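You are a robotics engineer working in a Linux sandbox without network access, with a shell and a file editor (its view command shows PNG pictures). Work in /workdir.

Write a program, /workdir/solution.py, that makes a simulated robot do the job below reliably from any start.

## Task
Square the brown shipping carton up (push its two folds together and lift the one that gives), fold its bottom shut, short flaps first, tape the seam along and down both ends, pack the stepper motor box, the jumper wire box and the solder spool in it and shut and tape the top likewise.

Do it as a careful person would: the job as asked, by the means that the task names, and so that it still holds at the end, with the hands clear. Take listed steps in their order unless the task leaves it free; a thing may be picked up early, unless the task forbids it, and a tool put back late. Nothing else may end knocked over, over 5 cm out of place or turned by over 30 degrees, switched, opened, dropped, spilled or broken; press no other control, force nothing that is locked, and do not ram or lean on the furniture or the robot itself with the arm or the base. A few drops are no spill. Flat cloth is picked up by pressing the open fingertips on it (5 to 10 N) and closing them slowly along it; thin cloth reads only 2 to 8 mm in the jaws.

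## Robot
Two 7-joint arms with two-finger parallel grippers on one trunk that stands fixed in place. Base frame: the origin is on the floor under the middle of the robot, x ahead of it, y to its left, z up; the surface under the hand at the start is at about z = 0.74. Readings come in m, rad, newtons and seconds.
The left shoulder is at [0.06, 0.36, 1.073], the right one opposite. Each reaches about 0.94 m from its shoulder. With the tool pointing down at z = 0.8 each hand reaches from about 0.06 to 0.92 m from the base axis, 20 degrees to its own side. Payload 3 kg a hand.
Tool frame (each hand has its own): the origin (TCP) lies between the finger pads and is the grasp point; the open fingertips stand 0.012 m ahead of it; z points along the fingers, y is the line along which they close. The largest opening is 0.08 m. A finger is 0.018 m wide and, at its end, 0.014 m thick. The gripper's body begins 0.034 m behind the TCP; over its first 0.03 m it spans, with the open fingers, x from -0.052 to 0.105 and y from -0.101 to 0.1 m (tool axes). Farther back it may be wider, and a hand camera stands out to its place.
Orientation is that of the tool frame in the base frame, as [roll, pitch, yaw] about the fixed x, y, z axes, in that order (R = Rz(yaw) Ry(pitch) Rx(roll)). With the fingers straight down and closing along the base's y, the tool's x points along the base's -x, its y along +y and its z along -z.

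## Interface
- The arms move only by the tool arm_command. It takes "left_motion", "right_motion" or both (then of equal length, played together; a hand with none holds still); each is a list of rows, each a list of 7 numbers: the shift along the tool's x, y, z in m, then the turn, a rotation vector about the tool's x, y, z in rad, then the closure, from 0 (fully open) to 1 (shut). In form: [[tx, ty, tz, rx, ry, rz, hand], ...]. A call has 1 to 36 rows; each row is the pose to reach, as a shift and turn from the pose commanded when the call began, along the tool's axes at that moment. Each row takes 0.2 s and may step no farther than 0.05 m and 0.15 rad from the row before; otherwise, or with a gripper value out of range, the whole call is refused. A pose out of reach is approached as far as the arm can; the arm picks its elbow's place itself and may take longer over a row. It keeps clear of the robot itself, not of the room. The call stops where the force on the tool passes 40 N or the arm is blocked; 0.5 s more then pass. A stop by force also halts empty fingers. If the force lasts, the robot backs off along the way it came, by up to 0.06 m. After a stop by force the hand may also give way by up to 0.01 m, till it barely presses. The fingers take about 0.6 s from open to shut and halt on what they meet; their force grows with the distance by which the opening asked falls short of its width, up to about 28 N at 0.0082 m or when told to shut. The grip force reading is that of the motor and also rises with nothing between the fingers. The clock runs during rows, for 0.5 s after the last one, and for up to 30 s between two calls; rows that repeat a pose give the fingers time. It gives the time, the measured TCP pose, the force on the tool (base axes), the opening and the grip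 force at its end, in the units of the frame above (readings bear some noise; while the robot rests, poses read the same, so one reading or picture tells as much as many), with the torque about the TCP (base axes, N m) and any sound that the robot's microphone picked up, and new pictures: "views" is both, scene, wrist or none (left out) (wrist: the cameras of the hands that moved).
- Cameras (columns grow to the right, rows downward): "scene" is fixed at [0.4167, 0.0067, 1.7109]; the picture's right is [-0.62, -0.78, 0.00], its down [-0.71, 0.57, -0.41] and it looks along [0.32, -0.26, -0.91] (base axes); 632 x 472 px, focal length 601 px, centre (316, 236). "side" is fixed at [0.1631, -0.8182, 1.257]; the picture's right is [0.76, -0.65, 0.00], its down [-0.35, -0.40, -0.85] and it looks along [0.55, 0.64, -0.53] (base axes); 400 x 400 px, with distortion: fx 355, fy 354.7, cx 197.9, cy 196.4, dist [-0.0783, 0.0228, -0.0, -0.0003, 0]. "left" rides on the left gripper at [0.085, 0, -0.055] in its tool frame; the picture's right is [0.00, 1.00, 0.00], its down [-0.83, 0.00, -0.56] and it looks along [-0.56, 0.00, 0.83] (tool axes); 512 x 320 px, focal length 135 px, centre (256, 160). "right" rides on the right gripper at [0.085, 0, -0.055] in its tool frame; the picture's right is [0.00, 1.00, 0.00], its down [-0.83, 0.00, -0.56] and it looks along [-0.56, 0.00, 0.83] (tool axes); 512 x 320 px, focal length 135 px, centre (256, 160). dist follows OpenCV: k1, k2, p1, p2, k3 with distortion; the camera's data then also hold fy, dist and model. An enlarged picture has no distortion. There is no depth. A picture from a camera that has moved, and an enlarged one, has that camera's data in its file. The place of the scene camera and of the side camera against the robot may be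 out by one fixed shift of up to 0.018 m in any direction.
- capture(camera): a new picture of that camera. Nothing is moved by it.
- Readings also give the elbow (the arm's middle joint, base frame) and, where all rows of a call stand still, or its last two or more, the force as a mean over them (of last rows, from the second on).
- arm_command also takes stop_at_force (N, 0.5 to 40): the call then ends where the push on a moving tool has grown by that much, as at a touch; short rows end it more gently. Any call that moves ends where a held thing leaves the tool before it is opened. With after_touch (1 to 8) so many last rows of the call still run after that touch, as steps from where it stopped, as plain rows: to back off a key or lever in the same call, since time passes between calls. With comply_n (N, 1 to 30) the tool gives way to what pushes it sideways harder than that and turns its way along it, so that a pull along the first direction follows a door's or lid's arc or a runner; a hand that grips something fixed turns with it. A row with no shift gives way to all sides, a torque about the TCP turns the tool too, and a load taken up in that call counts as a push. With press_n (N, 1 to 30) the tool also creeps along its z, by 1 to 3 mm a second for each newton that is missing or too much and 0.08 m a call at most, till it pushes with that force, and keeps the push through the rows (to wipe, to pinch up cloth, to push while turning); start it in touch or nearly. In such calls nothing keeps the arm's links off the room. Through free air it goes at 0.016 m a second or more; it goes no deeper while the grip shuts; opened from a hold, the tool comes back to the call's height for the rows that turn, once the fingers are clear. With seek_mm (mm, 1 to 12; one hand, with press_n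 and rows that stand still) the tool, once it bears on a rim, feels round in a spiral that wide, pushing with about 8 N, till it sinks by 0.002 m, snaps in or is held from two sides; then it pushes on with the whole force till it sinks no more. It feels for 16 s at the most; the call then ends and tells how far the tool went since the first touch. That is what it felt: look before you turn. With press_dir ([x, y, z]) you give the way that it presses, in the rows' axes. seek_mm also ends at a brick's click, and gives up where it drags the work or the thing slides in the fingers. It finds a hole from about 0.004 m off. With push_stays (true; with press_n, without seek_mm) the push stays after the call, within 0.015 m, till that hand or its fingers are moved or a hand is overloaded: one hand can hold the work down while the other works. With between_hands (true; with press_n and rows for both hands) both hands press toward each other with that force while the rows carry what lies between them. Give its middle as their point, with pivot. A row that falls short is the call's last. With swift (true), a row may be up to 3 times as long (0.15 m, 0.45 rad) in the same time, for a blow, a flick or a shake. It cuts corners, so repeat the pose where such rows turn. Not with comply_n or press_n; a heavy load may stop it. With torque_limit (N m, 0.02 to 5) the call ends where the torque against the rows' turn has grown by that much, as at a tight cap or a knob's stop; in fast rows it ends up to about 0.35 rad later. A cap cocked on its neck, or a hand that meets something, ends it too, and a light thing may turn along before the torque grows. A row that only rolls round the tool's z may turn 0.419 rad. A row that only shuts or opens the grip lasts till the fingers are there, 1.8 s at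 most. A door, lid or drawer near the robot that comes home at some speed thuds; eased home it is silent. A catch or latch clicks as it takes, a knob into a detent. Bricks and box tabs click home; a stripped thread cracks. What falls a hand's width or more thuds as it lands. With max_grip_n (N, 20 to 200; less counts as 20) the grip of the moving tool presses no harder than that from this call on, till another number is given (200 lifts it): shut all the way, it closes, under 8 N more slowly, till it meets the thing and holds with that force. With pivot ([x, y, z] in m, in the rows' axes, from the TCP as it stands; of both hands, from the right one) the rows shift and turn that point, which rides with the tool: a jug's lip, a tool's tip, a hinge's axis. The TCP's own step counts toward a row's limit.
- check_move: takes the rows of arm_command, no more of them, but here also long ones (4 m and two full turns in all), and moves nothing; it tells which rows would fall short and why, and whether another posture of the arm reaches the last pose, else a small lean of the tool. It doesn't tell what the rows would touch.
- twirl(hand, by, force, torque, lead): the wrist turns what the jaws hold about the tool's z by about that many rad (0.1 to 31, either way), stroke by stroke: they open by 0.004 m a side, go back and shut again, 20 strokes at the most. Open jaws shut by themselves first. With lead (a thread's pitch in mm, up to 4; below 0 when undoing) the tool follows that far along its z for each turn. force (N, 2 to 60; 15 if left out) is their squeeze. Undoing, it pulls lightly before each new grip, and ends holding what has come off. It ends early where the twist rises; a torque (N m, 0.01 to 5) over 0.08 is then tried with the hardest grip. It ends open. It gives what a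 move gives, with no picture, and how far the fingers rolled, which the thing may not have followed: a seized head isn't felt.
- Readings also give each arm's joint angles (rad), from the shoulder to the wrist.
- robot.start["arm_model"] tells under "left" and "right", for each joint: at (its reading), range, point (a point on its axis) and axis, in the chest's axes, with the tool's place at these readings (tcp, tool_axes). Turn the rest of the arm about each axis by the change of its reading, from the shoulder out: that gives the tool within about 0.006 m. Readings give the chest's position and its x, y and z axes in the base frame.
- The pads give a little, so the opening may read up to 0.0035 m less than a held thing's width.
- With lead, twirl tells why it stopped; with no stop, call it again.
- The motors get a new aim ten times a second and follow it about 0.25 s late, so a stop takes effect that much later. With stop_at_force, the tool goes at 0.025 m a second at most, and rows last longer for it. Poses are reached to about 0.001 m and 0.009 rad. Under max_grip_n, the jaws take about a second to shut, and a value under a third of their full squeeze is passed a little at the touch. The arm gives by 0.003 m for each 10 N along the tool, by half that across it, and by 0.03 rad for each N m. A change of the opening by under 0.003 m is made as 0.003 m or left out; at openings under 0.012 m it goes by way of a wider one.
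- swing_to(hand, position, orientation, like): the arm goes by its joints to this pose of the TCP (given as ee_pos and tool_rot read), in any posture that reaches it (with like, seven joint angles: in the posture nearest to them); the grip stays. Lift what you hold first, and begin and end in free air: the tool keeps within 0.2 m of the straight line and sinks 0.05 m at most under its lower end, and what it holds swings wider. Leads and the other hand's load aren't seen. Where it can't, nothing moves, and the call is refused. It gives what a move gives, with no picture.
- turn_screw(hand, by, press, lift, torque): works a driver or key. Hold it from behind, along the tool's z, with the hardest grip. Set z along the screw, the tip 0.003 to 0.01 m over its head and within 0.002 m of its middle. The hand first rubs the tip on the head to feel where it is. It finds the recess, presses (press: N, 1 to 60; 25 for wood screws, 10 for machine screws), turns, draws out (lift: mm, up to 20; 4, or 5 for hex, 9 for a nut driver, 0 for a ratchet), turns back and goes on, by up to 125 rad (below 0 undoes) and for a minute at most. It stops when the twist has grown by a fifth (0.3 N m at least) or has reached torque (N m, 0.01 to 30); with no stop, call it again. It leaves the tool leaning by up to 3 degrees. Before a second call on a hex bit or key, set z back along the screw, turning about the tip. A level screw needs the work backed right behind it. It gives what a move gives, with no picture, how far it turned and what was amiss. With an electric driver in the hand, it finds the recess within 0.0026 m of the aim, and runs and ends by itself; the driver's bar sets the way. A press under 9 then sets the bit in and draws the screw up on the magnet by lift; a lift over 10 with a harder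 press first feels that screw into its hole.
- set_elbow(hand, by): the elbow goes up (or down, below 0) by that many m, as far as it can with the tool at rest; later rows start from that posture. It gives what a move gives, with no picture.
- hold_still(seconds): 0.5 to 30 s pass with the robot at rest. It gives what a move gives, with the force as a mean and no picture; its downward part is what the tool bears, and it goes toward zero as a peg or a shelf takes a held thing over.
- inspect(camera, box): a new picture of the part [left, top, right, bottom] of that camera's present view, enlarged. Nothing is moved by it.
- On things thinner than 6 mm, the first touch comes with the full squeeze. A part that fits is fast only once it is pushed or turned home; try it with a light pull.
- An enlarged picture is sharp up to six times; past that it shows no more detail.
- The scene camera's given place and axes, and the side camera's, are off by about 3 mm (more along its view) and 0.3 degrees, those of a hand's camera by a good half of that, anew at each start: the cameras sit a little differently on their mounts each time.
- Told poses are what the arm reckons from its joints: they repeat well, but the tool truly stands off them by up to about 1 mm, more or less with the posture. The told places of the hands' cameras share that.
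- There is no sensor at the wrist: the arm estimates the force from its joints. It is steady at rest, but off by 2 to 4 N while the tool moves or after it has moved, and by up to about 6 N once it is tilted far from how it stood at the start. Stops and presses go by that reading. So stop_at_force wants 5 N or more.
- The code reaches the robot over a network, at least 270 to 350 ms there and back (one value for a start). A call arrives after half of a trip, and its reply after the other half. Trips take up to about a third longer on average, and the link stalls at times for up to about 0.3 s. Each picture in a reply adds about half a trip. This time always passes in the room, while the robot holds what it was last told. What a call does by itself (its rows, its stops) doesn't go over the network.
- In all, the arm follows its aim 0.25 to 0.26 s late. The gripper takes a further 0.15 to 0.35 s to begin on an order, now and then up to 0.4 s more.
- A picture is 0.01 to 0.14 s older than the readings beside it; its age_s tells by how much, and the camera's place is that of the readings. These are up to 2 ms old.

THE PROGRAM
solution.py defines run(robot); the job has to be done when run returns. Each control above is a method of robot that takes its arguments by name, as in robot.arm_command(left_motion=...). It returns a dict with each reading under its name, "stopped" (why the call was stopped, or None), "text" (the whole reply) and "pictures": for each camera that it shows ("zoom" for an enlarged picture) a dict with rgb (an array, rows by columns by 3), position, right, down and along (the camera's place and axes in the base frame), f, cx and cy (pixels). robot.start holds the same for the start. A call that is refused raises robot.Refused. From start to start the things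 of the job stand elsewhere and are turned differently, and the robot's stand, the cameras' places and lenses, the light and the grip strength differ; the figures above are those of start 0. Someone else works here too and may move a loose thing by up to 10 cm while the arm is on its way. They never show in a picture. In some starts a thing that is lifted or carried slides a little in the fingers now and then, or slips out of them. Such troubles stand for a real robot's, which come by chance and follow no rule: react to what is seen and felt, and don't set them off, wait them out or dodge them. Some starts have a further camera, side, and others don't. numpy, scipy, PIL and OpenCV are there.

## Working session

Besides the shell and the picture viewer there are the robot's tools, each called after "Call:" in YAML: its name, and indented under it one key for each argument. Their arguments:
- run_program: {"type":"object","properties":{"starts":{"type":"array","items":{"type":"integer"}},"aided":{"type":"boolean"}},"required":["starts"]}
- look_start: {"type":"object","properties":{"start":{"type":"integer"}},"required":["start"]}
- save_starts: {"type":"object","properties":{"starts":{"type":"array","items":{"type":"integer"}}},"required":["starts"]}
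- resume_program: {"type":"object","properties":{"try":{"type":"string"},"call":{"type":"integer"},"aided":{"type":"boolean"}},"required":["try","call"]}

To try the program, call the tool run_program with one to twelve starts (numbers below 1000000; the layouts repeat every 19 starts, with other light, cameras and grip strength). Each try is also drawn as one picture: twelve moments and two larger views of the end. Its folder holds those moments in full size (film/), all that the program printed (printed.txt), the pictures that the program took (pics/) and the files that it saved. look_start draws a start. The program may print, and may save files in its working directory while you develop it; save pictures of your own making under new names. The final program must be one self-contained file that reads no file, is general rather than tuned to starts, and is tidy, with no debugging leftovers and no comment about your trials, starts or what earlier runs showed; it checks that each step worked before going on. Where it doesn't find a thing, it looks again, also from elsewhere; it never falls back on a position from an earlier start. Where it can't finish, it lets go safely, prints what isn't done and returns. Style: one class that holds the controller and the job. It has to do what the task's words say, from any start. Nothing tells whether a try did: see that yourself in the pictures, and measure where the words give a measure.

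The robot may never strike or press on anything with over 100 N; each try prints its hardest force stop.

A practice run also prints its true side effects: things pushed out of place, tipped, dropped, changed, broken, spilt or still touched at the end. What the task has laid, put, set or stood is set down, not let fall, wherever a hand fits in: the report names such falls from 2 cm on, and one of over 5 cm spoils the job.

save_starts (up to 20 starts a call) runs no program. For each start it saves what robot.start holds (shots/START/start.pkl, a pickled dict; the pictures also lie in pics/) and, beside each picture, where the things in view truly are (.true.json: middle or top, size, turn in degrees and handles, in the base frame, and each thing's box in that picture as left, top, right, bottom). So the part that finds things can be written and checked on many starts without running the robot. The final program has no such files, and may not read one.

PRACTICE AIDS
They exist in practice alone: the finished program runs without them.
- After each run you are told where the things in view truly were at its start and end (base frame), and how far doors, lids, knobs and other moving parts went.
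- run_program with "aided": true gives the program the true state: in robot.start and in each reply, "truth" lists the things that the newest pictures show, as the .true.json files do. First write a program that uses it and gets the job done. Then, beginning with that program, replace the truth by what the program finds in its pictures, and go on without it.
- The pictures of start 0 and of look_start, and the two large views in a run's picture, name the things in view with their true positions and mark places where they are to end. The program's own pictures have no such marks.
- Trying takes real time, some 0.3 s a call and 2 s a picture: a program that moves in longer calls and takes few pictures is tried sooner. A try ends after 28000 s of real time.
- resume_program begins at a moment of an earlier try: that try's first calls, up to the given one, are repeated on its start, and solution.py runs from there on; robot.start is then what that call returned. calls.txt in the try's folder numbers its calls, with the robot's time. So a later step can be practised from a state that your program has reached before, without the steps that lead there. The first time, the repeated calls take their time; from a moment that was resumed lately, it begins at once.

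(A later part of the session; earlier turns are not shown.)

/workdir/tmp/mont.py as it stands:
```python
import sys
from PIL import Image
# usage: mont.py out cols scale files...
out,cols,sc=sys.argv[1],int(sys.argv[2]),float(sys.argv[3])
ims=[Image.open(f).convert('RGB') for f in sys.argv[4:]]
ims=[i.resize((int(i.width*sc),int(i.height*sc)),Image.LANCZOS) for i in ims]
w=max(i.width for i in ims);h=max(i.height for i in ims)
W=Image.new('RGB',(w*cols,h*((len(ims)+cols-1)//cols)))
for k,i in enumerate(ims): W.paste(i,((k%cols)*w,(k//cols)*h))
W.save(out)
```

```bash
cd /workdir; cat src/6_job.py; cat src/7_run.txt; grep -n "def carry" -A32 src/2_control.py
```

```text
    # ------------------------------------------------------------------ the job
    # Each stage first looks. It tells True if it sees its work done, and otherwise works on it.

    def lay_ready(self):
        """Moves the things out of the way, and then the flat carton into place."""
        centre, angle = self.flat = self.find_flat(self.flat)
        self.align_scene_camera(centre, angle)
        path = flat_path(centre, angle)
        self.flat_lane = [(*pose, (FLAT_LENGTH, FLAT_WIDTH, 0.013)) for pose in path + flat_path(*path[-1])]
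        self.find_items(STACK, ['scene', 'left'])
        self.go_home()
        self.expect(FLAT, centre, angle)
        if self.in_the_way():
            self.make_way(self.in_the_way, self.flat_lane[:1], aside=True)
        elif abs(angle - 90) < 6 and np.linalg.norm(centre - FLAT_PLACE) < 0.012:
            return True
        elif np.linalg.norm((centre - SHOULDER)[:2]) > 0.77:
            self.drag_flat(centre, TURNING_PLACE)
            self.flat = TURNING_PLACE, angle
        else:
            self.turn_flat(centre, angle)
            self.flat = path[-1]

    def square_carton(self):
        offset = X * (FLAT_LENGTH - LENGTH) / 2
        if self.lying is not None:
            middle, angle, wall = self.find_lying()
            if wall > 68:
                return True
            if wall > 12:
                return self.square_up(middle - rot(Z, angle) @ offset, angle, int(wall))
        if self.lay_ready():
            centre, angle = self.flat
            self.lying = (*(centre + rot(Z, angle) @ (offset + X * 0.015))[:2], angle, 80)
            self.square_up(centre, angle)

    def turn_bottom_up(self):
        if self.carton:
            with suppress(LookupError):
                return bool(self.find_standing(RIM_BOTTOM_UP, (0, 0)))
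        middle, angle, wall = self.find_lying()
        self.carton = None
        middle = middle - rot(Z, angle) @ X * WIDTH * cos(wall) / 2 + Z * 0.0785
        self.roll_over(middle, angle - 90, 0.113, Z * 0.042, STATION + Z * 0.126, 0, 0.165, 0)
        self.carton = STATION, 90

    def line_up(self, goal, rim, *flaps):
        """Brings the open carton into place. Until its bottom is taped, it has to be held square too."""
        centre, yaw, skew, _, _ = self.find_standing(rim, *flaps)
        if abs(yaw - STATION_YAW) < 6 and np.linalg.norm(centre - goal) < 0.02 and (abs(skew) < 6 or self.taped):
            return True
        self.swivel(centre, yaw, rim, goal)

    def open_wide(self):
        if self.line_up(STATION, RIM_UPRIGHT, (0, 0), (0, SPREAD)):
            return self.found[-1] < -35 or self.spread_long_flaps(*self.carton, RIM_UPRIGHT)

    def shut_short_flaps(self, rim, long):
        centre, yaw, _, short, _ = self.find_standing(rim, (0, long), (88, long))
        if short > 55:
            return True
        self.fold_short_flaps(centre, yaw, rim)

    def shut_long_flaps(self, rim, long):
        centre, yaw, _, _, long = self.find_standing(rim, (88, long), (88, 42))
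        if long > 25:
            return True
        self.fold_long_flaps(centre, yaw, rim, int(long) - 6)

    def find_folded(self, rim):
        return self.find_standing(rim, (88, 40), (88, 88))

    def lay_gun_ready(self, rim):
        """A gun that has fallen is drawn into the open, laid on its plate and turned so that it can be gripped."""
        centre, turned, *_ = self.find_folded(rim)
        carton = [(centre, turned, (LENGTH + 0.01, WIDTH + 0.01, rim - TABLE + 0.02))]
        place, yaw, turn, pitch = self.find_gun(['scene', 'right'], self.sought(*self.found)[0][1])
        if not turn and place[1] < -0.34 and abs(yaw - GUN_YAW) < 45:
            return True
        if turn % 180:
            if pitch < -35 or hand_clearance(place + Z * 0.108, down(30 + wrap(yaw - 30, 180)), carton) > -0.01:
                return self.topple_gun(place, yaw, turn, pitch)
        elif np.linalg.norm(place - CLEARING) < 0.05:
            return self.flip_gun(place, yaw) if turn else self.steer_gun(place, yaw)
        else:
            goal = CLEARING if place[1] < -0.28 else np.r_[np.clip(place[0], 0.38, 0.77), place[1] - 0.16, TABLE]
            if pose := best_press(place + Z * 0.052, goal - place, carton):
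                return self.slide_gun(place, goal, *pose)
        if np.linalg.norm(centre - TAPING_PLACE) > 0.07:
            raise RuntimeError('the tape gun is out of reach')
        self.go_home()
        self.shift_carton(rim, self.find_folded(rim)[0] + unit(centre - place) * 0.05)

    def tape_seam(self, rim):
        if not self.lay_gun_ready(rim):
            return False
        if self.taped == rim:
            shift, turn = (np.linalg.norm(now - first) for now, first in zip(self.gun, self.gun_home))
            if shift > 0.025 or turn > 15:
                self.take_gun()
                return self.put_gun_back()
        self.go_home()
        centre, yaw, _, _, long = self.find_folded(rim)
        if long > 75 and self.taped == rim:
            return True
        if not ready_for_tape(centre, yaw, rim):
            return self.shift_carton(rim, TAPING_PLACE)
        self.hold_flaps_shut(centre, yaw, rim)
        self.take_gun()
        self.run_tape(centre, yaw, rim)
        self.put_gun_back()
        self.move(left=self.shifted('left', Z * 0.1))

    def turn_upright(self):
        centre, yaw, *_ = self.find_standing(RIM_BOTTOM_UP, (90, 90))
        self.roll_over(centre + Z * 0.126, yaw, 0.078, 0 * Z, STATION + Z * 0.113, STATION_YAW, 0.182, 15)
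        self.expect(ON_END, STATION, STATION_YAW)
        self.roll_over(STATION + Z * 0.113, STATION_YAW, 0.078, Z * 0.01 - X * 0.03, STATION + Z * 0.052, STATION_YAW, 0.14, 15)
        self.carton = STATION, STATION_YAW
        self.go_home()
        return bool(self.find_standing(RIM_UPRIGHT, (0, 0)))

    def pack(self, name):
        if not self.open_wide():
            return False
        if self.brought != name:
            self.find_items(self.items, ['scene', 'left'], self.sought(*self.found)[0][1])
            self.go_home()
            along, across, _ = abs((self.items[name][0] - STATION) @ rot(Z, STATION_YAW))
            if along < 0.13 and across < 0.165:
                return self.uncover(name)
            grasp = self.packing_grasp(name)
            if not grasp:
                return self.make_way(lambda: [] if self.packing_grasp(name) else [name], OPEN_CARTON, aside=False)
            self.take_item(name, *grasp)
            self.brought = name
            self.lower_into(name)
        inside = self.find_inside(name)
        if not inside:
            self.brought = None
            return False
        along, across, _ = (inside[0] - self.slot(name)) @ rot(Z, self.carton[1])
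        if name == JUMPER or abs(across) < 0.009 or abs(along) > 0.014:
            del self.items[name]
            return True
        self.items[name] = inside
        self.take_item(name, self.carton[1] - 90, np.interp(STACK[name][0] + across, *zip(STACK[STEPPER][::2], STACK[SPOOL][::2])))
        self.lower_into(name)

    def stages(self):
        closing = {rim: [(f"fold the {end}'s short flaps", partial(self.shut_short_flaps, rim, long)),
                         (f"fold the {end}'s long flaps", partial(self.shut_long_flaps, rim, long)),
                         (f'tape the {end}', partial(self.tape_seam, rim))]
                   for rim, long, end in ((RIM_BOTTOM_UP, 0, 'bottom'), (RIM_UPRIGHT, SPREAD, 'top'))}
        return [('square the carton up', self.square_carton),
                ('turn it bottom up', self.turn_bottom_up),
                ('line it up', partial(self.line_up, TAPING_PLACE, RIM_BOTTOM_UP, (0, 0))),
                *closing[RIM_BOTTOM_UP],
                ('turn it upright', self.turn_upright),
                ("open the top's long flaps", self.open_wide),
                *((f'pack the {name}', partial(self.pack, name)) for name in STACK),
                *closing[RIM_UPRIGHT]]

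    def back_off(self):
        """Sets down what the hands hold and takes them clear."""
        for hand, put_back in (('right', self.put_gun_back), ('left', self.put_item_back)) * 2:
            if self.holds(hand):
                with suppress(RuntimeError):
                    put_back()
        for hand in filter(self.holds, SIDES):
            self.move_hand(hand, (np.r_[self.aim[hand][0][:2], TABLE + TIP],), stop_at_force=8, may_stop=True)
        self.loaded.clear()
        self.move(**{hand: [(None, None, 0)] * 3 + [self.shifted(hand, Z * 0.1 * (self.aim[hand][0][2] < 1.03))] for hand in SIDES},
                  may_stop=True)
        self.go_home()

    def see_through(self, stage):
        troubles = 0
        for _ in range(40):
            try:
                self.go_home()
                if stage():
                    return
            except (RuntimeError, self.robot.Refused) as trouble:
                print(f'Starting over, since {trouble}.')
                troubles += 4 if 'force' in str(trouble) or 'blocked' in str(trouble) else 1
                if troubles > 12:
                    break
                self.back_off()
        raise RuntimeError('it failed again and again')

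    def do_job(self):
        stages = self.stages()
        try:
            self.go_home()
            self.learn_cameras()
            while stages:
                self.see_through(stages[0][1])
                del stages[0]
            self.go_home()
        except Exception as trouble:
            with suppress(RuntimeError, self.robot.Refused):
                self.back_off()
            print(f'Stopped, since {trouble}. Not done:', '; '.join(name for name, _ in stages) or 'taking the hands home')


def run(robot):
    CartonPacker(robot).do_job()
108:    def carry(self, hand, path):
109-        """Moves a hand that holds a thing, and makes sure that the thing comes along."""
110-        if self.holds(hand):
111-            self.move_hand(hand, path)
112-        if not self.holds(hand):
113-            raise RuntimeError('the thing is no longer in the fingers')
114-
115-    def swing(self, hand, position, axes, like):
116-        angles = Rotation.from_matrix(axes).as_euler('xyz')
117-        reply = self.call('swing_to', hand=hand, position=position.tolist(), orientation=angles.tolist(), like=like)
118-        self.aim[hand] = position, axes
119-        if reply['stopped']:
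120-            self.aim = {hand: self.pose(hand) for hand in SIDES}
121-            raise RuntimeError(f'a swing was cut short ({reply["stopped"]})')
122-
123-    def go_home(self, *hands):
124-        """Takes hands that are in free air back beside the work, in the arms' usual posture."""
125-        hands = [hand for hand in hands or SIDES if np.linalg.norm(self.aim[hand][0] - HOME[hand]) > 0.005]
126-        if hands:
127-            self.move(**{hand: ((self.aim[hand][0] + HOME[hand]) / 2 * (X + Y) + max(self.aim[hand][0][2], 1.03) * Z, None, 0)
128-                         for hand in hands})
129-        for hand in hands:
130-            try:
131-                self.swing(hand, HOME[hand], down(0), POSTURE[hand])
132-            except self.robot.Refused:
133-                self.move_hand(hand, self.turning(hand, HOME[hand], 0))
134-
135-    def reach_in(self, hand, path):
136-        """Moves one hand while the other makes room for it."""
137-        self.move(**{name: path if name == hand else (HOME[name] + Y * side * 0.2,) for name, side in SIDES.items()})
138-
139-    def yaw(self, hand):
140-        closing = self.aim[hand][1] @ Y
```

```bash
cd /workdir; python3 tmp/mont.py tmp/m1.png 4 0.6 $(ls runs/122_start1025/pics/*.png | tail -16); ls runs/122_start1025/pics/*.png | tail -16; cat tmp/bott.py; cat tmp/gset.py | head -60
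```

```text
runs/122_start1025/pics/088_zoom.png
runs/122_start1025/pics/089_zoom.png
runs/122_start1025/pics/090_zoom.png
runs/122_start1025/pics/091_zoom.png
runs/122_start1025/pics/092_zoom.png
runs/122_start1025/pics/097_scene.png
runs/122_start1025/pics/098_left.png
runs/122_start1025/pics/099_zoom.png
runs/122_start1025/pics/100_zoom.png
runs/122_start1025/pics/101_zoom.png
runs/122_start1025/pics/102_zoom.png
runs/122_start1025/pics/103_zoom.png
runs/122_start1025/pics/104_zoom.png
runs/122_start1025/pics/105_zoom.png
runs/122_start1025/pics/107_zoom.png
runs/122_start1025/pics/108_zoom.png
import glob,cv2,numpy as np,json,sys
ims=[]
for d in sorted(glob.glob(f'runs/{sys.argv[1]}_start*')):
    fs=sorted(glob.glob(d+'/pics/*.png'),key=lambda f:int(f.split('/')[-1].split('_')[0]))[4:]
    C=[l.split() for l in open(d+'/calls.txt')]; pc=[int(c[0]) for c in C if c[3] in('inspect','capture')]; P=dict(zip(pc,fs))
    gaps=[b for a,b in zip(pc,pc[1:]) if b-a>17 and float(C[b-1][1])-float(C[a-1][1])>45]
    # first triple of pictures that follows a long two-hand move after the first tape run
    k=pc.index(gaps[0]); blocks=[[pc[k]]]
    for n in pc[k+1:]:
        if n==blocks[-1][-1]+1: blocks[-1].append(n)
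        else: blocks.append([n])
    i=next(i for i,b in enumerate(blocks) if len(b) in(6,14) and len(blocks[i+1])==3)
    j=max(j for j in range(i) if len(blocks[j])>=6); sel=blocks[j][-3:-2]+blocks[j][-1:]+blocks[i-1][:1]
    im=np.hstack([cv2.resize(cv2.imread(P[n]),(200,150)) for n in sel]); im=np.uint8(255*(im/255.)**.7); cv2.putText(im,d[-4:],(3,16),0,.55,(0,255,255),2); ims.append(im); print(d[-4:],gaps,sel,end='; ')
ims+=[ims[0]*0]*(len(ims)%2)
cv2.imwrite('tmp/a.jpg',np.vstack([np.hstack(ims[i:i+2]) for i in range(0,len(ims),2)]),[1,92])
import glob,re,pickle,json,sys,numpy as np,cv2
from PIL import Image
exec(''.join(open(f).read() for f in sorted(glob.glob('src/[0-9]_*.py'))))
def pic(f):
    c=json.load(open(f[:-4]+'.json'))
    for k in('position','right','down','along'): c[k]=np.array(c[k])
    c['rgb']=np.array(Image.open(f).convert('RGB')); return c
def elbow(hand,tcp,axes):
    shoulder = e = SHOULDER * [1, SIDES[hand], 1]
    flange, raised = tcp - axes[:, 2] * WRIST, Z + Y * SIDES[hand] * 0.3
    for _ in range(3):
        inward = unit((e - flange) @ axes[:, :2] @ axes[:, :2].T); wrist = flange + inward * WRIST_OFFSET
        way, span = unit(wrist - shoulder), np.linalg.norm(wrist - shoulder)
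        along = min((span ** 2 + UPPER_ARM ** 2 - FOREARM ** 2) / (2 * span), UPPER_ARM)
        e = shoulder + way * along + unit(raised - way * (way @ raised)) * np.sqrt(UPPER_ARM ** 2 - along ** 2)
    return e
class Off(CartonPacker):
    def __init__(s,st,pics):
        s.__dict__.update(st); s.pics=list(pics); s.reading={h+'_elbow':elbow(h,*s.aim[h]) for h in SIDES}
    def pose(s,h): return s.aim[h]
    def gap(s,h): return .08
    def call(s,c,**k): return {'pictures':{'zoom':pic(s.pics.pop(0))}}
def samples(pats):
    out=[]
    for d in sorted(sum((glob.glob(f'runs/{p}_start*') for p in pats),[])):
        fs=sorted(glob.glob(d+'/pics/*.png'),key=lambda f:int(f.split('/')[-1].split('_')[0]))[4:]
        calls=[int(l.split()[0]) for l in open(d+'/calls.txt') if 'inspect' in l or 'capture' in l]
        if len(fs)!=len(calls): print('skip',d,len(fs),len(calls)); continue
        P=dict(zip(calls,fs)); S=pickle.load(open(d+'/states.pkl','rb')); seen=set()
        for l in open(d+'/log.txt',errors='ignore'):
            m=re.match(r'   m(\d+) meas (sr|r) q(\d+) \(([^)]*)\) d(\d+) tape gun err\(([^)]*)\)(?: tilt(\d+) dz(-?\d+))?',l)
            if not m or int(m[3])<50: continue
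            n=int(m[1]); f=np.array(m[4].split(','),float); e=np.array(m[6].split(','),float); tilt=int(m[7] or 0); dz=int(m[8] or 0)
            if np.hypot(*e[:2])>40 or int(m[5])>60: continue
            t=f[:3]-e*[1e-3,1e-3,1]; key=(m[2],round(t[0]/.02),round(t[1]/.02),round(t[2]/10),tilt)
            if key in seen: continue
            seen.add(key); cams={'sr':['scene','right'],'r':['right']}[m[2]]
            out.append(dict(d=d,n=n,cams=cams,pics=[P[k] for k in range(n-len(cams)+1,n+1)],st=pickle.loads(S[n-1]),t=t,tilt=tilt,dz=dz,f=f,q=int(m[3])))
    return out
def views(x):
    b=Off(x['st'],x['pics']); around=np.array([[*x['t'][:2],.77]])+block((-.15,.15),(-.15,.15),[0])
    return [v for v in (b.view(c,b.screens,around) for c in x['cams']) if v]
if __name__=='__main__':
    import collections
    A=samples(['114','118','119']); pickle.dump(A,open('tmp/gset.pkl','wb'))
    print(len(A),collections.Counter((len(x['cams']),x['tilt'],x['dz']//10*10,int(x['f'][3])) for x in A))
```

View /workdir/tmp/m1.png

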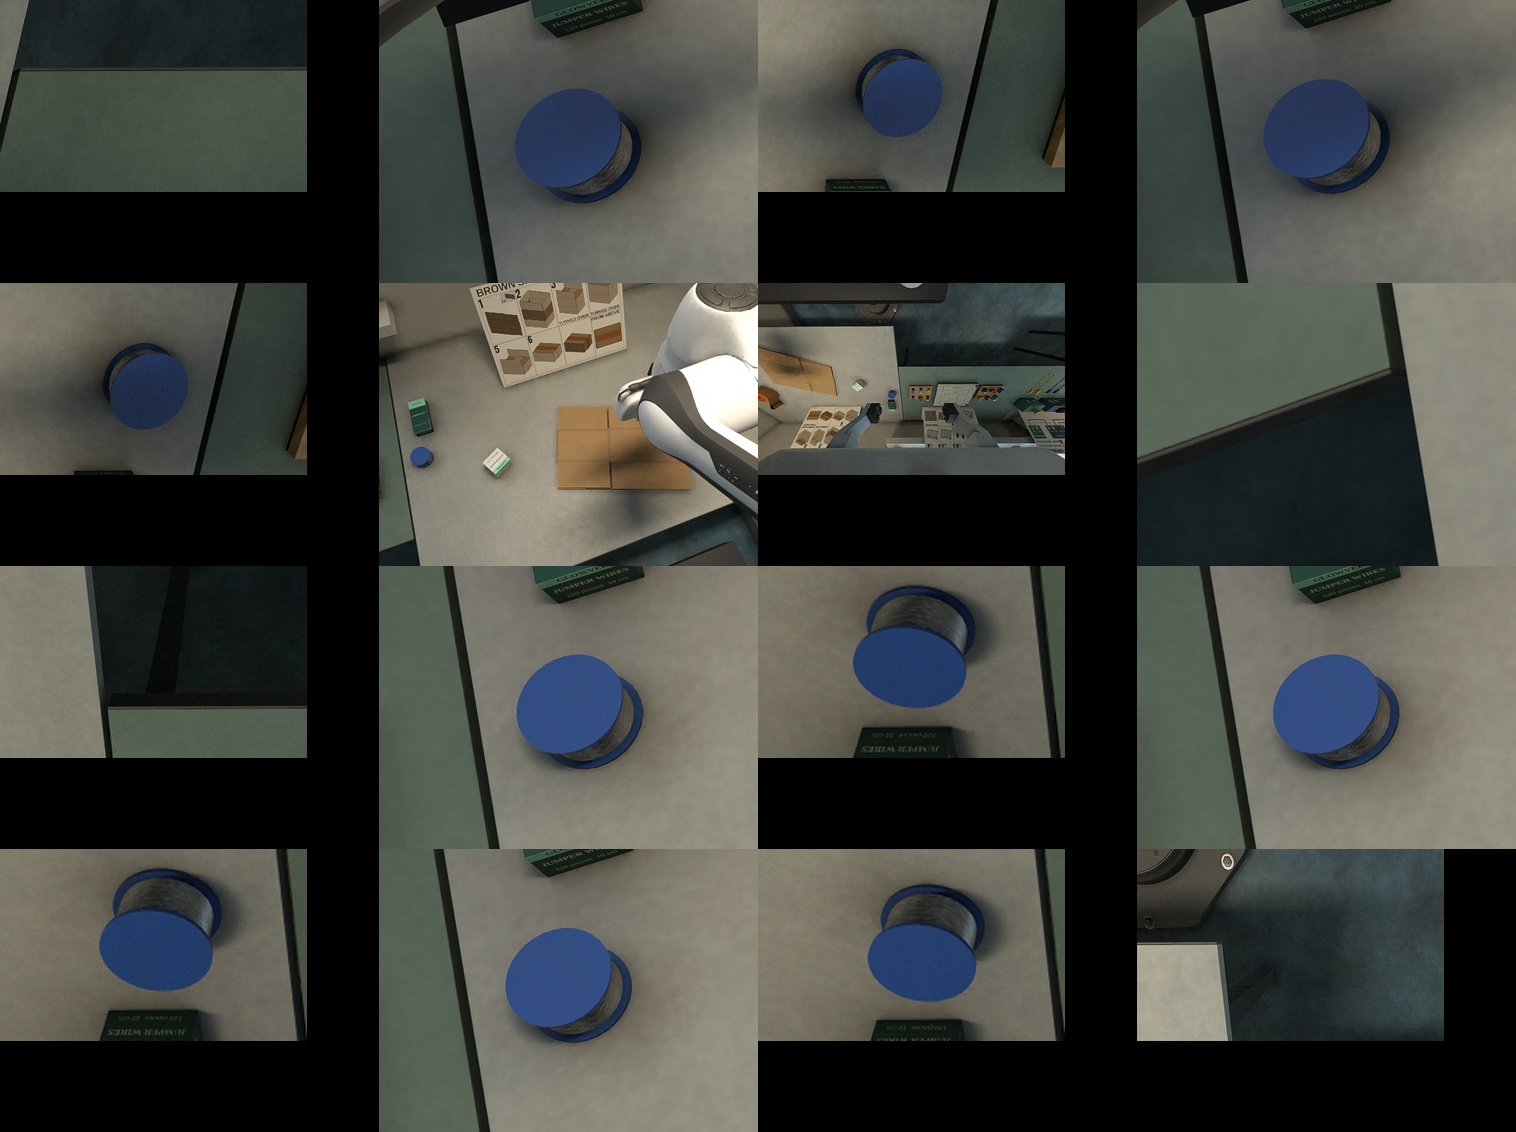

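```bash
cd /workdir; cat dev/r1005.py; cat dev/build.sh; cat dev/final.sh; cat dev/j.py; cat dev/s.sh; cat dev/t.sh; ls dev; sed -n 1,107p src/2_control.py
```

```text
def main(b):
    b.n = 259
    b.go_home(); b.learn_cameras()
    b.carton = A([0.597, -0.038, TABLE]), 22.0
    b.gun = b.gun_home = A([0.66, -0.52, TABLE]), 5.0
    b.taped = RIM_BOTTOM_UP; b.stage_no = 5
    b.peek('scene', tag='G')
    b.job(6)
#!/bin/bash
# build.sh exp.py [try call] : dev build of solution.py
cd /workdir
python3 - "$@" <<'P'
import sys,glob,pickle
s=''.join(open(f).read() for f in sorted(glob.glob('src/[0-9]_*.py')))
R={}
if len(sys.argv)>2:
    st=pickle.load(open(sorted(glob.glob(f'runs/{sys.argv[2]}*/states.pkl'),key=len)[0],'rb')); n=int(sys.argv[3]); R={'n':n,'state':st[n]}
s+=f'\n\nRESUME={R!r}\n'+open('dev/tail.py').read()+open(sys.argv[1]).read()
open('solution.py','w').write(s); compile(s,'s','exec')
P
#!/bin/bash
cd /workdir; cat src/[0-9]_*.py src/7_run.txt > solution.py; python3 -m py_compile solution.py; wc solution.py
def main(b): b.job()
#!/bin/bash
# short log of the newest try
cd /workdir; d=$(ls -d runs/[0-9]* | sort | tail -1); echo $d; grep -avE '^#.*(go_home|release|seize|locate)|gunsit' $d/log.txt | sed -E 's/\|[lr] e\[-?[01],-?[01],-?[01]\]//g; s/ tape gun//; s/Starting over, since //' | cut -c1-${2:-130} | head -${1:-45}
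#!/bin/bash
cd /workdir; for d in runs/$1_start*; do [ -d $d ] || continue; echo "$d $(grep -ac 'snap, rip' $d/log.txt) $(grep -a '== DONE' $d/log.txt)"; grep -a -A1 '^!!' $d/log.txt | grep -av '^--' | sed 's/Starting over, since //; s/a move was cut short (stopped in//; s/; the commanded.*//; s/ stopped in row.*//' | cut -c1-110 | paste - - | cut -c1-170; done
_x.py
b.sh
brief.py
brief.sh
build.sh
drop.py
e.py
e1.py
e10.py
e11.py
e12.py
e13.py
e2.py
e20.py
e21.py
e3.py
e4.py
e5.py
e6.py
e7.py
e8.py
e9.py
ed.py
fake.py
final.sh
g.sh
g1.py
gd.py
gd2.py
gd3.py
gs.sh
j.py
j11.py
jw.py
kin.py
last.sh
lib.py
lib2.py
lib3.py
mk.sh
off.py
pic.py
plan.py
r1005.py
replay.py
s.sh
steps.py
t.sh
tail.py
u1.py
u2.py
u3.py
vis.py
w0.py
w1.py
w2.py
w3.py
w4.py
w5.py
x.py
x1.py
x10.py
x11.py
x12.py
x13.py
x2.py
x20.py
x21.py
x3.py
x30.py
x31.py
x32.py
x33.py
x34.py
x4.py
x5.py
x6.py
x7.py
x8.py
x9.py


class CartonPacker:
    """Controller and job. A waypoint is (position, axes, closure, speed); None or nothing keeps a part."""

    def __init__(self, robot):
        self.robot = robot
        self.reading = robot.start
        self.aim = {hand: self.pose(hand) for hand in SIDES}
        self.closure = {hand: 1 - self.gap(hand) / OPENING for hand in SIDES}
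        self.loaded, self.heard = set(), ''                     # the hands that hold a thing; the sounds so far
        self.cameras, self.views = {}, []
        self.sought, self.found, self.screens = None, None, ()  # the model fitted last, its parameters, what hides it
        self.flat = self.lying = self.carton = None             # the carton's last known pose in each of its states
        self.gun = self.gun_home = self.taped = None            # taped is the rim whose seam was done last
        self.items, self.flat_lane = {}, []                     # the things still to pack; the room that the flat carton needs
        self.taken = self.brought = None                        # the last grasp; the thing carried to the carton last

    # ------------------------------------------------------------------ controller

    def call(self, control, **arguments):
        reply = getattr(self.robot, control)(**arguments)
        if 'left_ee_pos' in reply:
            self.reading = reply
        self.heard += ''.join(line for line in reply['text'].split('\n') if line.startswith('heard'))
        return reply

    def pose(self, hand):
        angles = self.reading[hand + '_tool_rot']
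        return np.array(self.reading[hand + '_ee_pos']), Rotation.from_euler('xyz', angles).as_matrix()

    def gap(self, hand):
        return self.reading[hand + '_finger_gap']

    def force(self, hand):
        return np.array(self.reading[hand + '_force'])

    def rows(self, paths, speed, turn):
        """Cuts the hands' paths into rows of equal timing."""
        now = {hand: (*self.aim[hand], self.closure[hand]) for hand in paths}
        rows = {hand: [] for hand in paths}
        for index in range(max(map(len, paths.values()))):
            steps, goals = 1, {}
            for hand, path in paths.items():
                given = (*path[min(index, len(path) - 1)], None, None, None)
                goal = tuple(old if new is None else new for old, new in zip(now[hand], given))
                twist = Rotation.from_matrix(now[hand][1].T @ goal[1]).as_rotvec()
                length = np.linalg.norm(goal[0] - now[hand][0]) / min(0.2 * (given[3] or speed), 0.049)
                steps = max(steps, int(np.ceil(max(length, np.linalg.norm(twist) / min(0.2 * turn, 0.148)) - 0.001)))
                goals[hand] = goal, twist
            for hand, (goal, twist) in goals.items():
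                position, axes, _ = now[hand]
                for part in np.arange(1, steps + 1) / steps:
                    turned = axes @ Rotation.from_rotvec(twist * part).as_matrix()
                    rows[hand].append((position + (goal[0] - position) * part, turned, goal[2]))
                now[hand] = goal
        return rows

    def move(self, left=None, right=None, speed=0.24, turn=0.74, may_stop=False, **options):
        """Moves through waypoints. Tells whether it got there; a stop raises unless may_stop."""
        paths = {hand: path if isinstance(path, list) else [path]
                 for hand, path in (('left', left), ('right', right)) if path is not None}
        rows = self.rows(paths, speed, turn)
        for first in range(0, max(map(len, rows.values())), 36):
            motions = {}
            for hand in paths:
                origin, base = self.aim[hand]
                motions[hand + '_motion'] = [
                    np.r_[base.T @ (position - origin), Rotation.from_matrix(base.T @ axes).as_rotvec(),
                          np.clip(closure, 0, 1)].tolist() for position, axes, closure in rows[hand][first:first + 36]]
            reply = self.call('arm_command', **motions, **options)
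            for hand in paths:
                position, axes, self.closure[hand] = rows[hand][first:first + 36][-1]
                self.aim[hand] = position, axes
            self.loaded -= {hand for hand in paths if 'left the tool' in (reply['stopped'] or '')}
            short = [hand for hand in paths if 'out of reach' in reply['text'] and not self.has_arrived(hand)]
            self.aim.update({hand: self.pose(hand) for hand in (SIDES if reply['stopped'] else short)})
            if (reply['stopped'] or short) and may_stop:
                return False
            if reply['stopped'] or short:
                raise RuntimeError(f'a move was cut short ({reply["stopped"] or "a pose is out of reach"})')
        return True

    def has_arrived(self, hand):
        position, axes = (np.linalg.norm(told - aimed) for told, aimed in zip(self.pose(hand), self.aim[hand]))
        return position < 0.004 and axes < 0.04

    def move_both(self, pairs, **options):
        return self.move([pair[0] for pair in pairs], [pair[1] for pair in pairs], **options)

    def move_hand(self, hand, path, **options):
        return self.move(**{hand: path}, **options)

    def shifted(self, hand, shift):
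        return (self.aim[hand][0] + shift,)

    def seize(self, hand, force):
        self.move_hand(hand, [(None, None, 1)] * 2, max_grip_n=force)
        self.loaded.add(hand)

    def release(self, hand, closure):
        self.loaded.discard(hand)
        self.move_hand(hand, [(None, None, closure)] * 2)

    def holds(self, hand):
        return hand in self.loaded and self.gap(hand) > 0.012
```

```bash
cd /workdir; cat dev/drop.py; cat dev/tail.py
```

```text
def inject(b, drops):
    real = b.lower_into
    def lower_into(name):
        if name not in drops: return real(name)
        along, across, turn = drops.pop(name); c, yaw = b.carton; lean = STACK[name][2]
        above = np.r_[b.aim['left'][0][:2], CARRY_HEIGHT]; p = c + rot(Z, yaw) @ A([along, across, 0])
        b.carry('left', [(above,)] + b.turning('left', np.r_[p[:2], CARRY_HEIGHT], yaw - 90 + turn, lean, lean, above))
        b.release('left', 0); b.peek('left', tag='I'); raise RuntimeError('INJECTED')
    b.lower_into = lower_into


# ======================= development harness =======================
import sys, re, pickle, traceback
np.set_printoptions(precision=4, suppress=True, linewidth=200)
LOG = open('log.txt', 'w')
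def log(*a): print(*a, file=LOG, flush=True)
A = np.array; CAP = 760
class Dev(CartonPacker):
    def __init__(s, robot):
        s.T = {}; s.stage_no = 0; s.n = RESUME.get('n', 0); s.states = {}; s.pend = None
        super().__init__(robot)
        s.__dict__.update(pickle.loads(RESUME['state']) if RESUME else {})
        if RESUME and 'gun_home' not in pickle.loads(RESUME['state']): s.gun = None
        s.note(robot.start)
        for c in s.cameras.values(): c.setdefault('shift', np.zeros(3))
    def note(s, o):
        for t in o.get('truth', []) or []: s.T[t['name'].replace('brown shipping carton', 'c')] = dict(t, n=s.n)
    def save(s):
        s.states[s.n] = pickle.dumps({k: v for k, v in s.__dict__.items() if k not in ('robot', 'reading', 'T', 'n', 'states', 'pend', 'views', 'sought', 'vlog') and not callable(v)})
        if s.pend:
            tag, hs, o = s.pend; s.pend = None
            extra = [re.sub(r'out of reach, approached as far as the arm can: row \d+', 'out of reach', l)[:140] for l in o['text'].split('\n') if l and not l.startswith(('time_s', 'left_', 'right_', 'chest', 'left joints', 'right joints', 'stops so far'))]
            out = f"#{s.n} t{o['time_s']:.0f} {tag}"
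            for h in hs:
                e = np.round((s.pose(h)[0] - s.aim[h][0]) * 1000).astype(int); q = A(o[h + '_joint angles'])
                lo, hi = A(s.robot.start.get('arm_model', LIM)[h]['range']).T if False else LIM
                m = np.minimum(q - lo, hi - q)
                out += f" |{h[0]} e{e.tolist()} F{np.round(o[h + '_force']).astype(int).tolist()}" + (f" gap{o[h + '_finger_gap'] * 1000:.1f}" if o[h + '_grasp_force'] > 5 else '') + (f" LIM q{np.round(q, 2).tolist()}" if m.min() < .15 else '')
            log(out.replace(', ', ','), *extra)
    def call(s, control, **k):
        s.save(); s.n += 1
        if s.n == RESUME.get("n", 0) + CAP: raise SystemError('call cap')
        try: o = super().call(control, **k)
        except Exception as e:
            log('#', s.n, 'REFUSED', control, str(e)[:300]); raise
        if o.get('pictures'): s.note(o); Dev.lastpic = list(o['pictures'].values())[0]['rgb']
        if control in ('arm_command', 'swing_to'):
            tag = [f.name for f in traceback.extract_stack() if f.name not in ('call', 'real', 'move', 'move_both', 'move_hand', 'carry', 'swing', 'grip', '<listcomp>', '<lambda>')][-1]
            s.pend = (tag[:12], [h for h in SIDES if h + '_motion' in k or k.get('hand') == h], o)
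        return o
    def finish(s):
        s.save(); pickle.dump(s.states, open('states.pkl', 'wb'))
    def peek(s, *cams, tag=''):
        n0 = s.n + 1
        for c in cams or ('scene',): s.call('capture', camera=c)
        new = {k: t for k, t in s.T.items() if t['n'] >= n0}
        log('   PEEK', s.n, tag, ' '.join(''.join(w[0] for w in k.split()[1:]) + ':%.0f' % t['now'] for k, t in sorted(new.items()) if 'now' in t),
            *[f"{k[:8]}:{t.get('centre', t.get('top'))} y{t.get('yaw')}" + (f" t{t['tilt']}" if t.get('tilt') else '') for k, t in new.items() if k == 'c inside' or ('I' in tag and k in SIZES) or ('G' in tag and 'tape' in k)])
        return new
    def true_flat(s):
        new = s.peek('scene')
        if 'c back wall' not in new: new.update(s.peek('right', 'left'))
        a = A(new['c back wall']['pivot']); u = unit(np.cross(A(new['c back wall']['axis']) * [1, 1, 0], Z)); a[2] = TABLE
        log('   flat', a + .185 * u, np.degrees(np.arctan2(u[1], u[0])))
        return a + 0.185 * u, np.degrees(np.arctan2(u[1], u[0]))
    def true_box(s, near, tag=''):
        t = s.peek('scene', tag=tag)['c inside']
        return A([*t['top'][:2], TABLE]), near + wrap(t['yaw'] - near, 180)
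    def true_side(s):
        new = s.peek('scene'); t = new['c inside']; a = wrap(t['yaw'] + 90, 180)
        c = A([*t['top'][:2], TABLE]) + rot(Z, a) @ A([.045, -.0765 * cos(180 - s.T['c back wall']['now']), 0])
        log('   side', c, a); return c, a
    def zoom(s, cam, p, size):
        if cam in SIDES or not hasattr(s, 'cam_' + cam):
            c = s.call('capture', camera=cam)['pictures'][cam]; setattr(s, 'cam_' + cam, dict(c, rgb=np.zeros(c['rgb'].shape[:2] + (0,))))
        c = getattr(s, 'cam_' + cam)
        d = A(p) - c['position']; z = d @ c['along']; u = c['cx'] + c['f'] * (d @ c['right']) / z; v = c['cy'] + c['f'] * (d @ c['down']) / z; r = c['f'] * size / z / 2
        H, W = c['rgb'].shape[:2]
        return s.call('inspect', camera=cam, box=[int(max(0, u - r)), int(max(0, v - r)), int(min(W, u + r)), int(min(H, v + r))])
    def tr(s, model, found):
        """truth against a fit"""
        T = {k: t for k, t in s.T.items() if t['n'] >= s.n - 2}; fn = getattr(model, 'func', model).__name__
        try:
            if fn == 'resting_gun':
                w = T['red tape gun']; name = GUN; per = 360; d = A(w['centre']) - w['handles'][0]; yaw = w['yaw']
                if found[3] == 180: yaw = np.degrees(np.arctan2(d[1], d[0])) + 10.9
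                t = (*(w['handles'][0] + rot(Z, yaw) @ rot(Y, -found[4]) @ rot(X, found[3]) @ A([.125, .029, 0]))[:2], yaw); extra = f" tilt{w['tilt']} dz{d[2] * 1e3:.0f}" if w['tilt'] or found[3] else ''
            elif fn == 'placed':
                name = [k for k, v in [*LOOKS.items(), *HUES.items()] if v is model.args[0]][0]
                if name == FLAT:
                    w = T['c back wall']; a = A(w['pivot']); u = unit(np.cross(A(w['axis']) * [1, 1, 0], Z)); t = (*(a + .185 * u)[:2], np.degrees(np.arctan2(u[1], u[0]))); per = 180
                elif name == ON_END: return name
                else: w = T[name]; t = (*w['centre'][:2], w['yaw'] - 90); per = 1 if name == SPOOL else 360
                extra = f" tilt{w['tilt']}" if w.get('tilt') else ''
            else:
                name = fn[:8]; per = 180; extra = ' T ' + ' '.join(''.join(w[0] for w in k.split()[1:]) + ':%.0f' % t['now'] for k, t in sorted(T.items()) if 'now' in t and (k == 'c back wall' or abs(t['now']) > 1.5 and 'flap' in k and abs(t['now'] - 90) > .7))
                ws = [t for k, t in T.items() if 'wall' in k]; b = T['c back wall']; c = T['c']
                t = (*((A(b['centre']) + c['centre']) / 2)[:2], c['yaw'])
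            return f"{name[:8]} err({(found[0] - t[0]) * 1e3:.0f},{(found[1] - t[1]) * 1e3:.0f},{wrap(found[2] - t[2], per):.1f}){extra}"
        except KeyError:
            if fn == 'resting_gun': return GUN
            if fn != 'placed' and 'c inside' in T:
                w = T['c inside']; return f"{name} err~({(found[0] - w['top'][0]) * 1e3:.0f},{(found[1] - w['top'][1]) * 1e3:.0f},{wrap(found[2] - w['yaw'], 180):.1f}){extra}"
            return name[:8] + (extra if fn != 'placed' else '')
    def measure(s, model, guess, steps, cameras, screens=()):
        f, q = super().measure(model, guess, steps, cameras, screens)
        who = traceback.extract_stack()[-2].name
        log(f"   m{s.n} {who[:4]} {''.join(c[0] for c in cameras)} q{q * 100:.0f} ({f[0]:.3f},{f[1]:.3f},{','.join('%.0f' % v for v in f[2:])}) d{np.hypot(*(f[:2] - np.atleast_2d(guess)[0][:2])) * 1e3:.0f}", s.tr(model, f))
        if os.environ.get('DRAW', '1'):
            ims = []
            for v in s.views:
                im = np.ascontiguousarray(v['rgb'][..., ::-1]); im[v['free'] == 0] //= 2
                for _, parts in model(*f): cv2.drawContours(im, cv2.findContours(silhouette(v, parts), cv2.RETR_LIST, cv2.CHAIN_APPROX_NONE)[0], -1, (0, 255, 255), 1)
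                ims.append(cv2.resize(im, (400, 250)))
            if ims: cv2.imwrite(f'm{s.n:03d}.jpg', np.hstack(ims))
        return f, q
    def search(s, model, rest, steps, camera, *a):
        f, q = super().search(model, rest, steps, camera, *a)
        log(f"   s{s.n} {camera} q{q * 100:.0f}", '' if f is None else f"({f[0]:.3f},{f[1]:.3f},{','.join('%.0f' % v for v in f[2:])}) " + s.tr(model, f)); return f, q
    def job(s, last=99):
        if not s.cameras: s.go_home(); s.learn_cameras()
        st = s.stages()
        for i in range(s.stage_no, min(last, len(st))):
            s.stage_no = i; s.save(); log(f'== {i} {st[i][0]} @{s.n} t{s.reading["time_s"]:.0f}'); s.see_through(st[i][1])
        s.stage_no = i + 1; s.go_home(); log('== DONE', s.n)
import os, builtins
def print(*a, **k):
    if k: return builtins.print(*a, **k)
    log('!!', *a)
LIM = A([[-2.86, -1.73, -2.86, 0.1, -2.86, -0.58, -3.65], [2.86, 1.73, 2.86, 3.04, 2.86, 3.12, 2.08]])
def run(robot):
    b = Dev(robot)
    try: main(b)
    except Exception:
        log(traceback.format_exc()[-500:]); b.peek('scene', 'left', 'right', tag='IG')
    finally: b.finish()
_cg = CartonPacker.carry_gun
def _cg2(s, path):
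    try: _cg(s, path)
    finally:
        if s.reading.get('pictures', {}).get('right') is not None or True:
            p = getattr(s, 'lastpic', None)
            if p is not None:
                g = p[..., 1]; r, c = g.shape; log('   gunsit', np.median(g[:r // 2, c * 2 // 5:c * 3 // 5]), round(g.mean() / 3))
Dev.carry_gun = _cg2
```

```bash
cd /workdir; sed -n 40,68p runs/122_start1025/calls.txt | paste - - - -; ls runs/122_start1025/film; python3 - <<'P'
import glob,cv2,numpy as np
ims=[]
for d in sorted(glob.glob('runs/122_start*')):
    if d.endswith('1025'): continue
    fs=sorted(glob.glob(d+'/pics/*.png'),key=lambda f:int(f.split('/')[-1].split('_')[0]))
    im=np.hstack([cv2.resize(cv2.imread(f),(240,170)) for f in fs[-3:]]); im=np.uint8(255*(im/255.)**.75); cv2.putText(im,d[-4:],(3,16),0,.55,(0,255,255),2); ims.append(im)
ims+=[ims[0]*0]*(len(ims)%2)
cv2.imwrite('tmp/b.jpg',np.vstack([np.hstack(ims[i:i+2]) for i in range(0,len(ims),2)]),[1,92])
P
sed -i "s/^for d in sorted(glob.glob(f'runs\/{sys.argv\[1\]}_start\*')):/for d in sorted(glob.glob(f'runs\/{sys.argv[1]}_start*')):\n    if 'Stopped' in open(d+'\/printed.txt').read(): continue/" tmp/bott.py; python3 tmp/bott.py 122 >/dev/null
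```

```text
40 58.8 s swing_to	41 59.2 s inspect	42 59.8 s inspect	43 60.5 s inspect
44 61.1 s inspect	45 61.7 s inspect	46 62.5 s inspect	47 63.3 s inspect
48 64.1 s inspect	49 64.7 s inspect	50 72.6 s arm_command	51 72.9 s inspect
52 75.2 s arm_command	53 78.1 s arm_command	54 79.3 s arm_command	55 81.5 s arm_command
56 85.0 s arm_command	57 87.5 s arm_command	58 91.6 s swing_to	59 93.0 s swing_to
60 93.4 s inspect	61 94.0 s inspect	62 94.8 s inspect	63 95.4 s inspect
64 96.0 s inspect	65 96.8 s inspect	66 97.4 s inspect	67 98.9 s arm_command
68 99.3 s capture			
00_0s.png
01_7s.png
02_17s.png
03_39s.png
04_52s.png
05_64s.png
06_78s.png
07_92s.png
08_99s.png
09_113s.png
10_124s.png
11_131s.png
```

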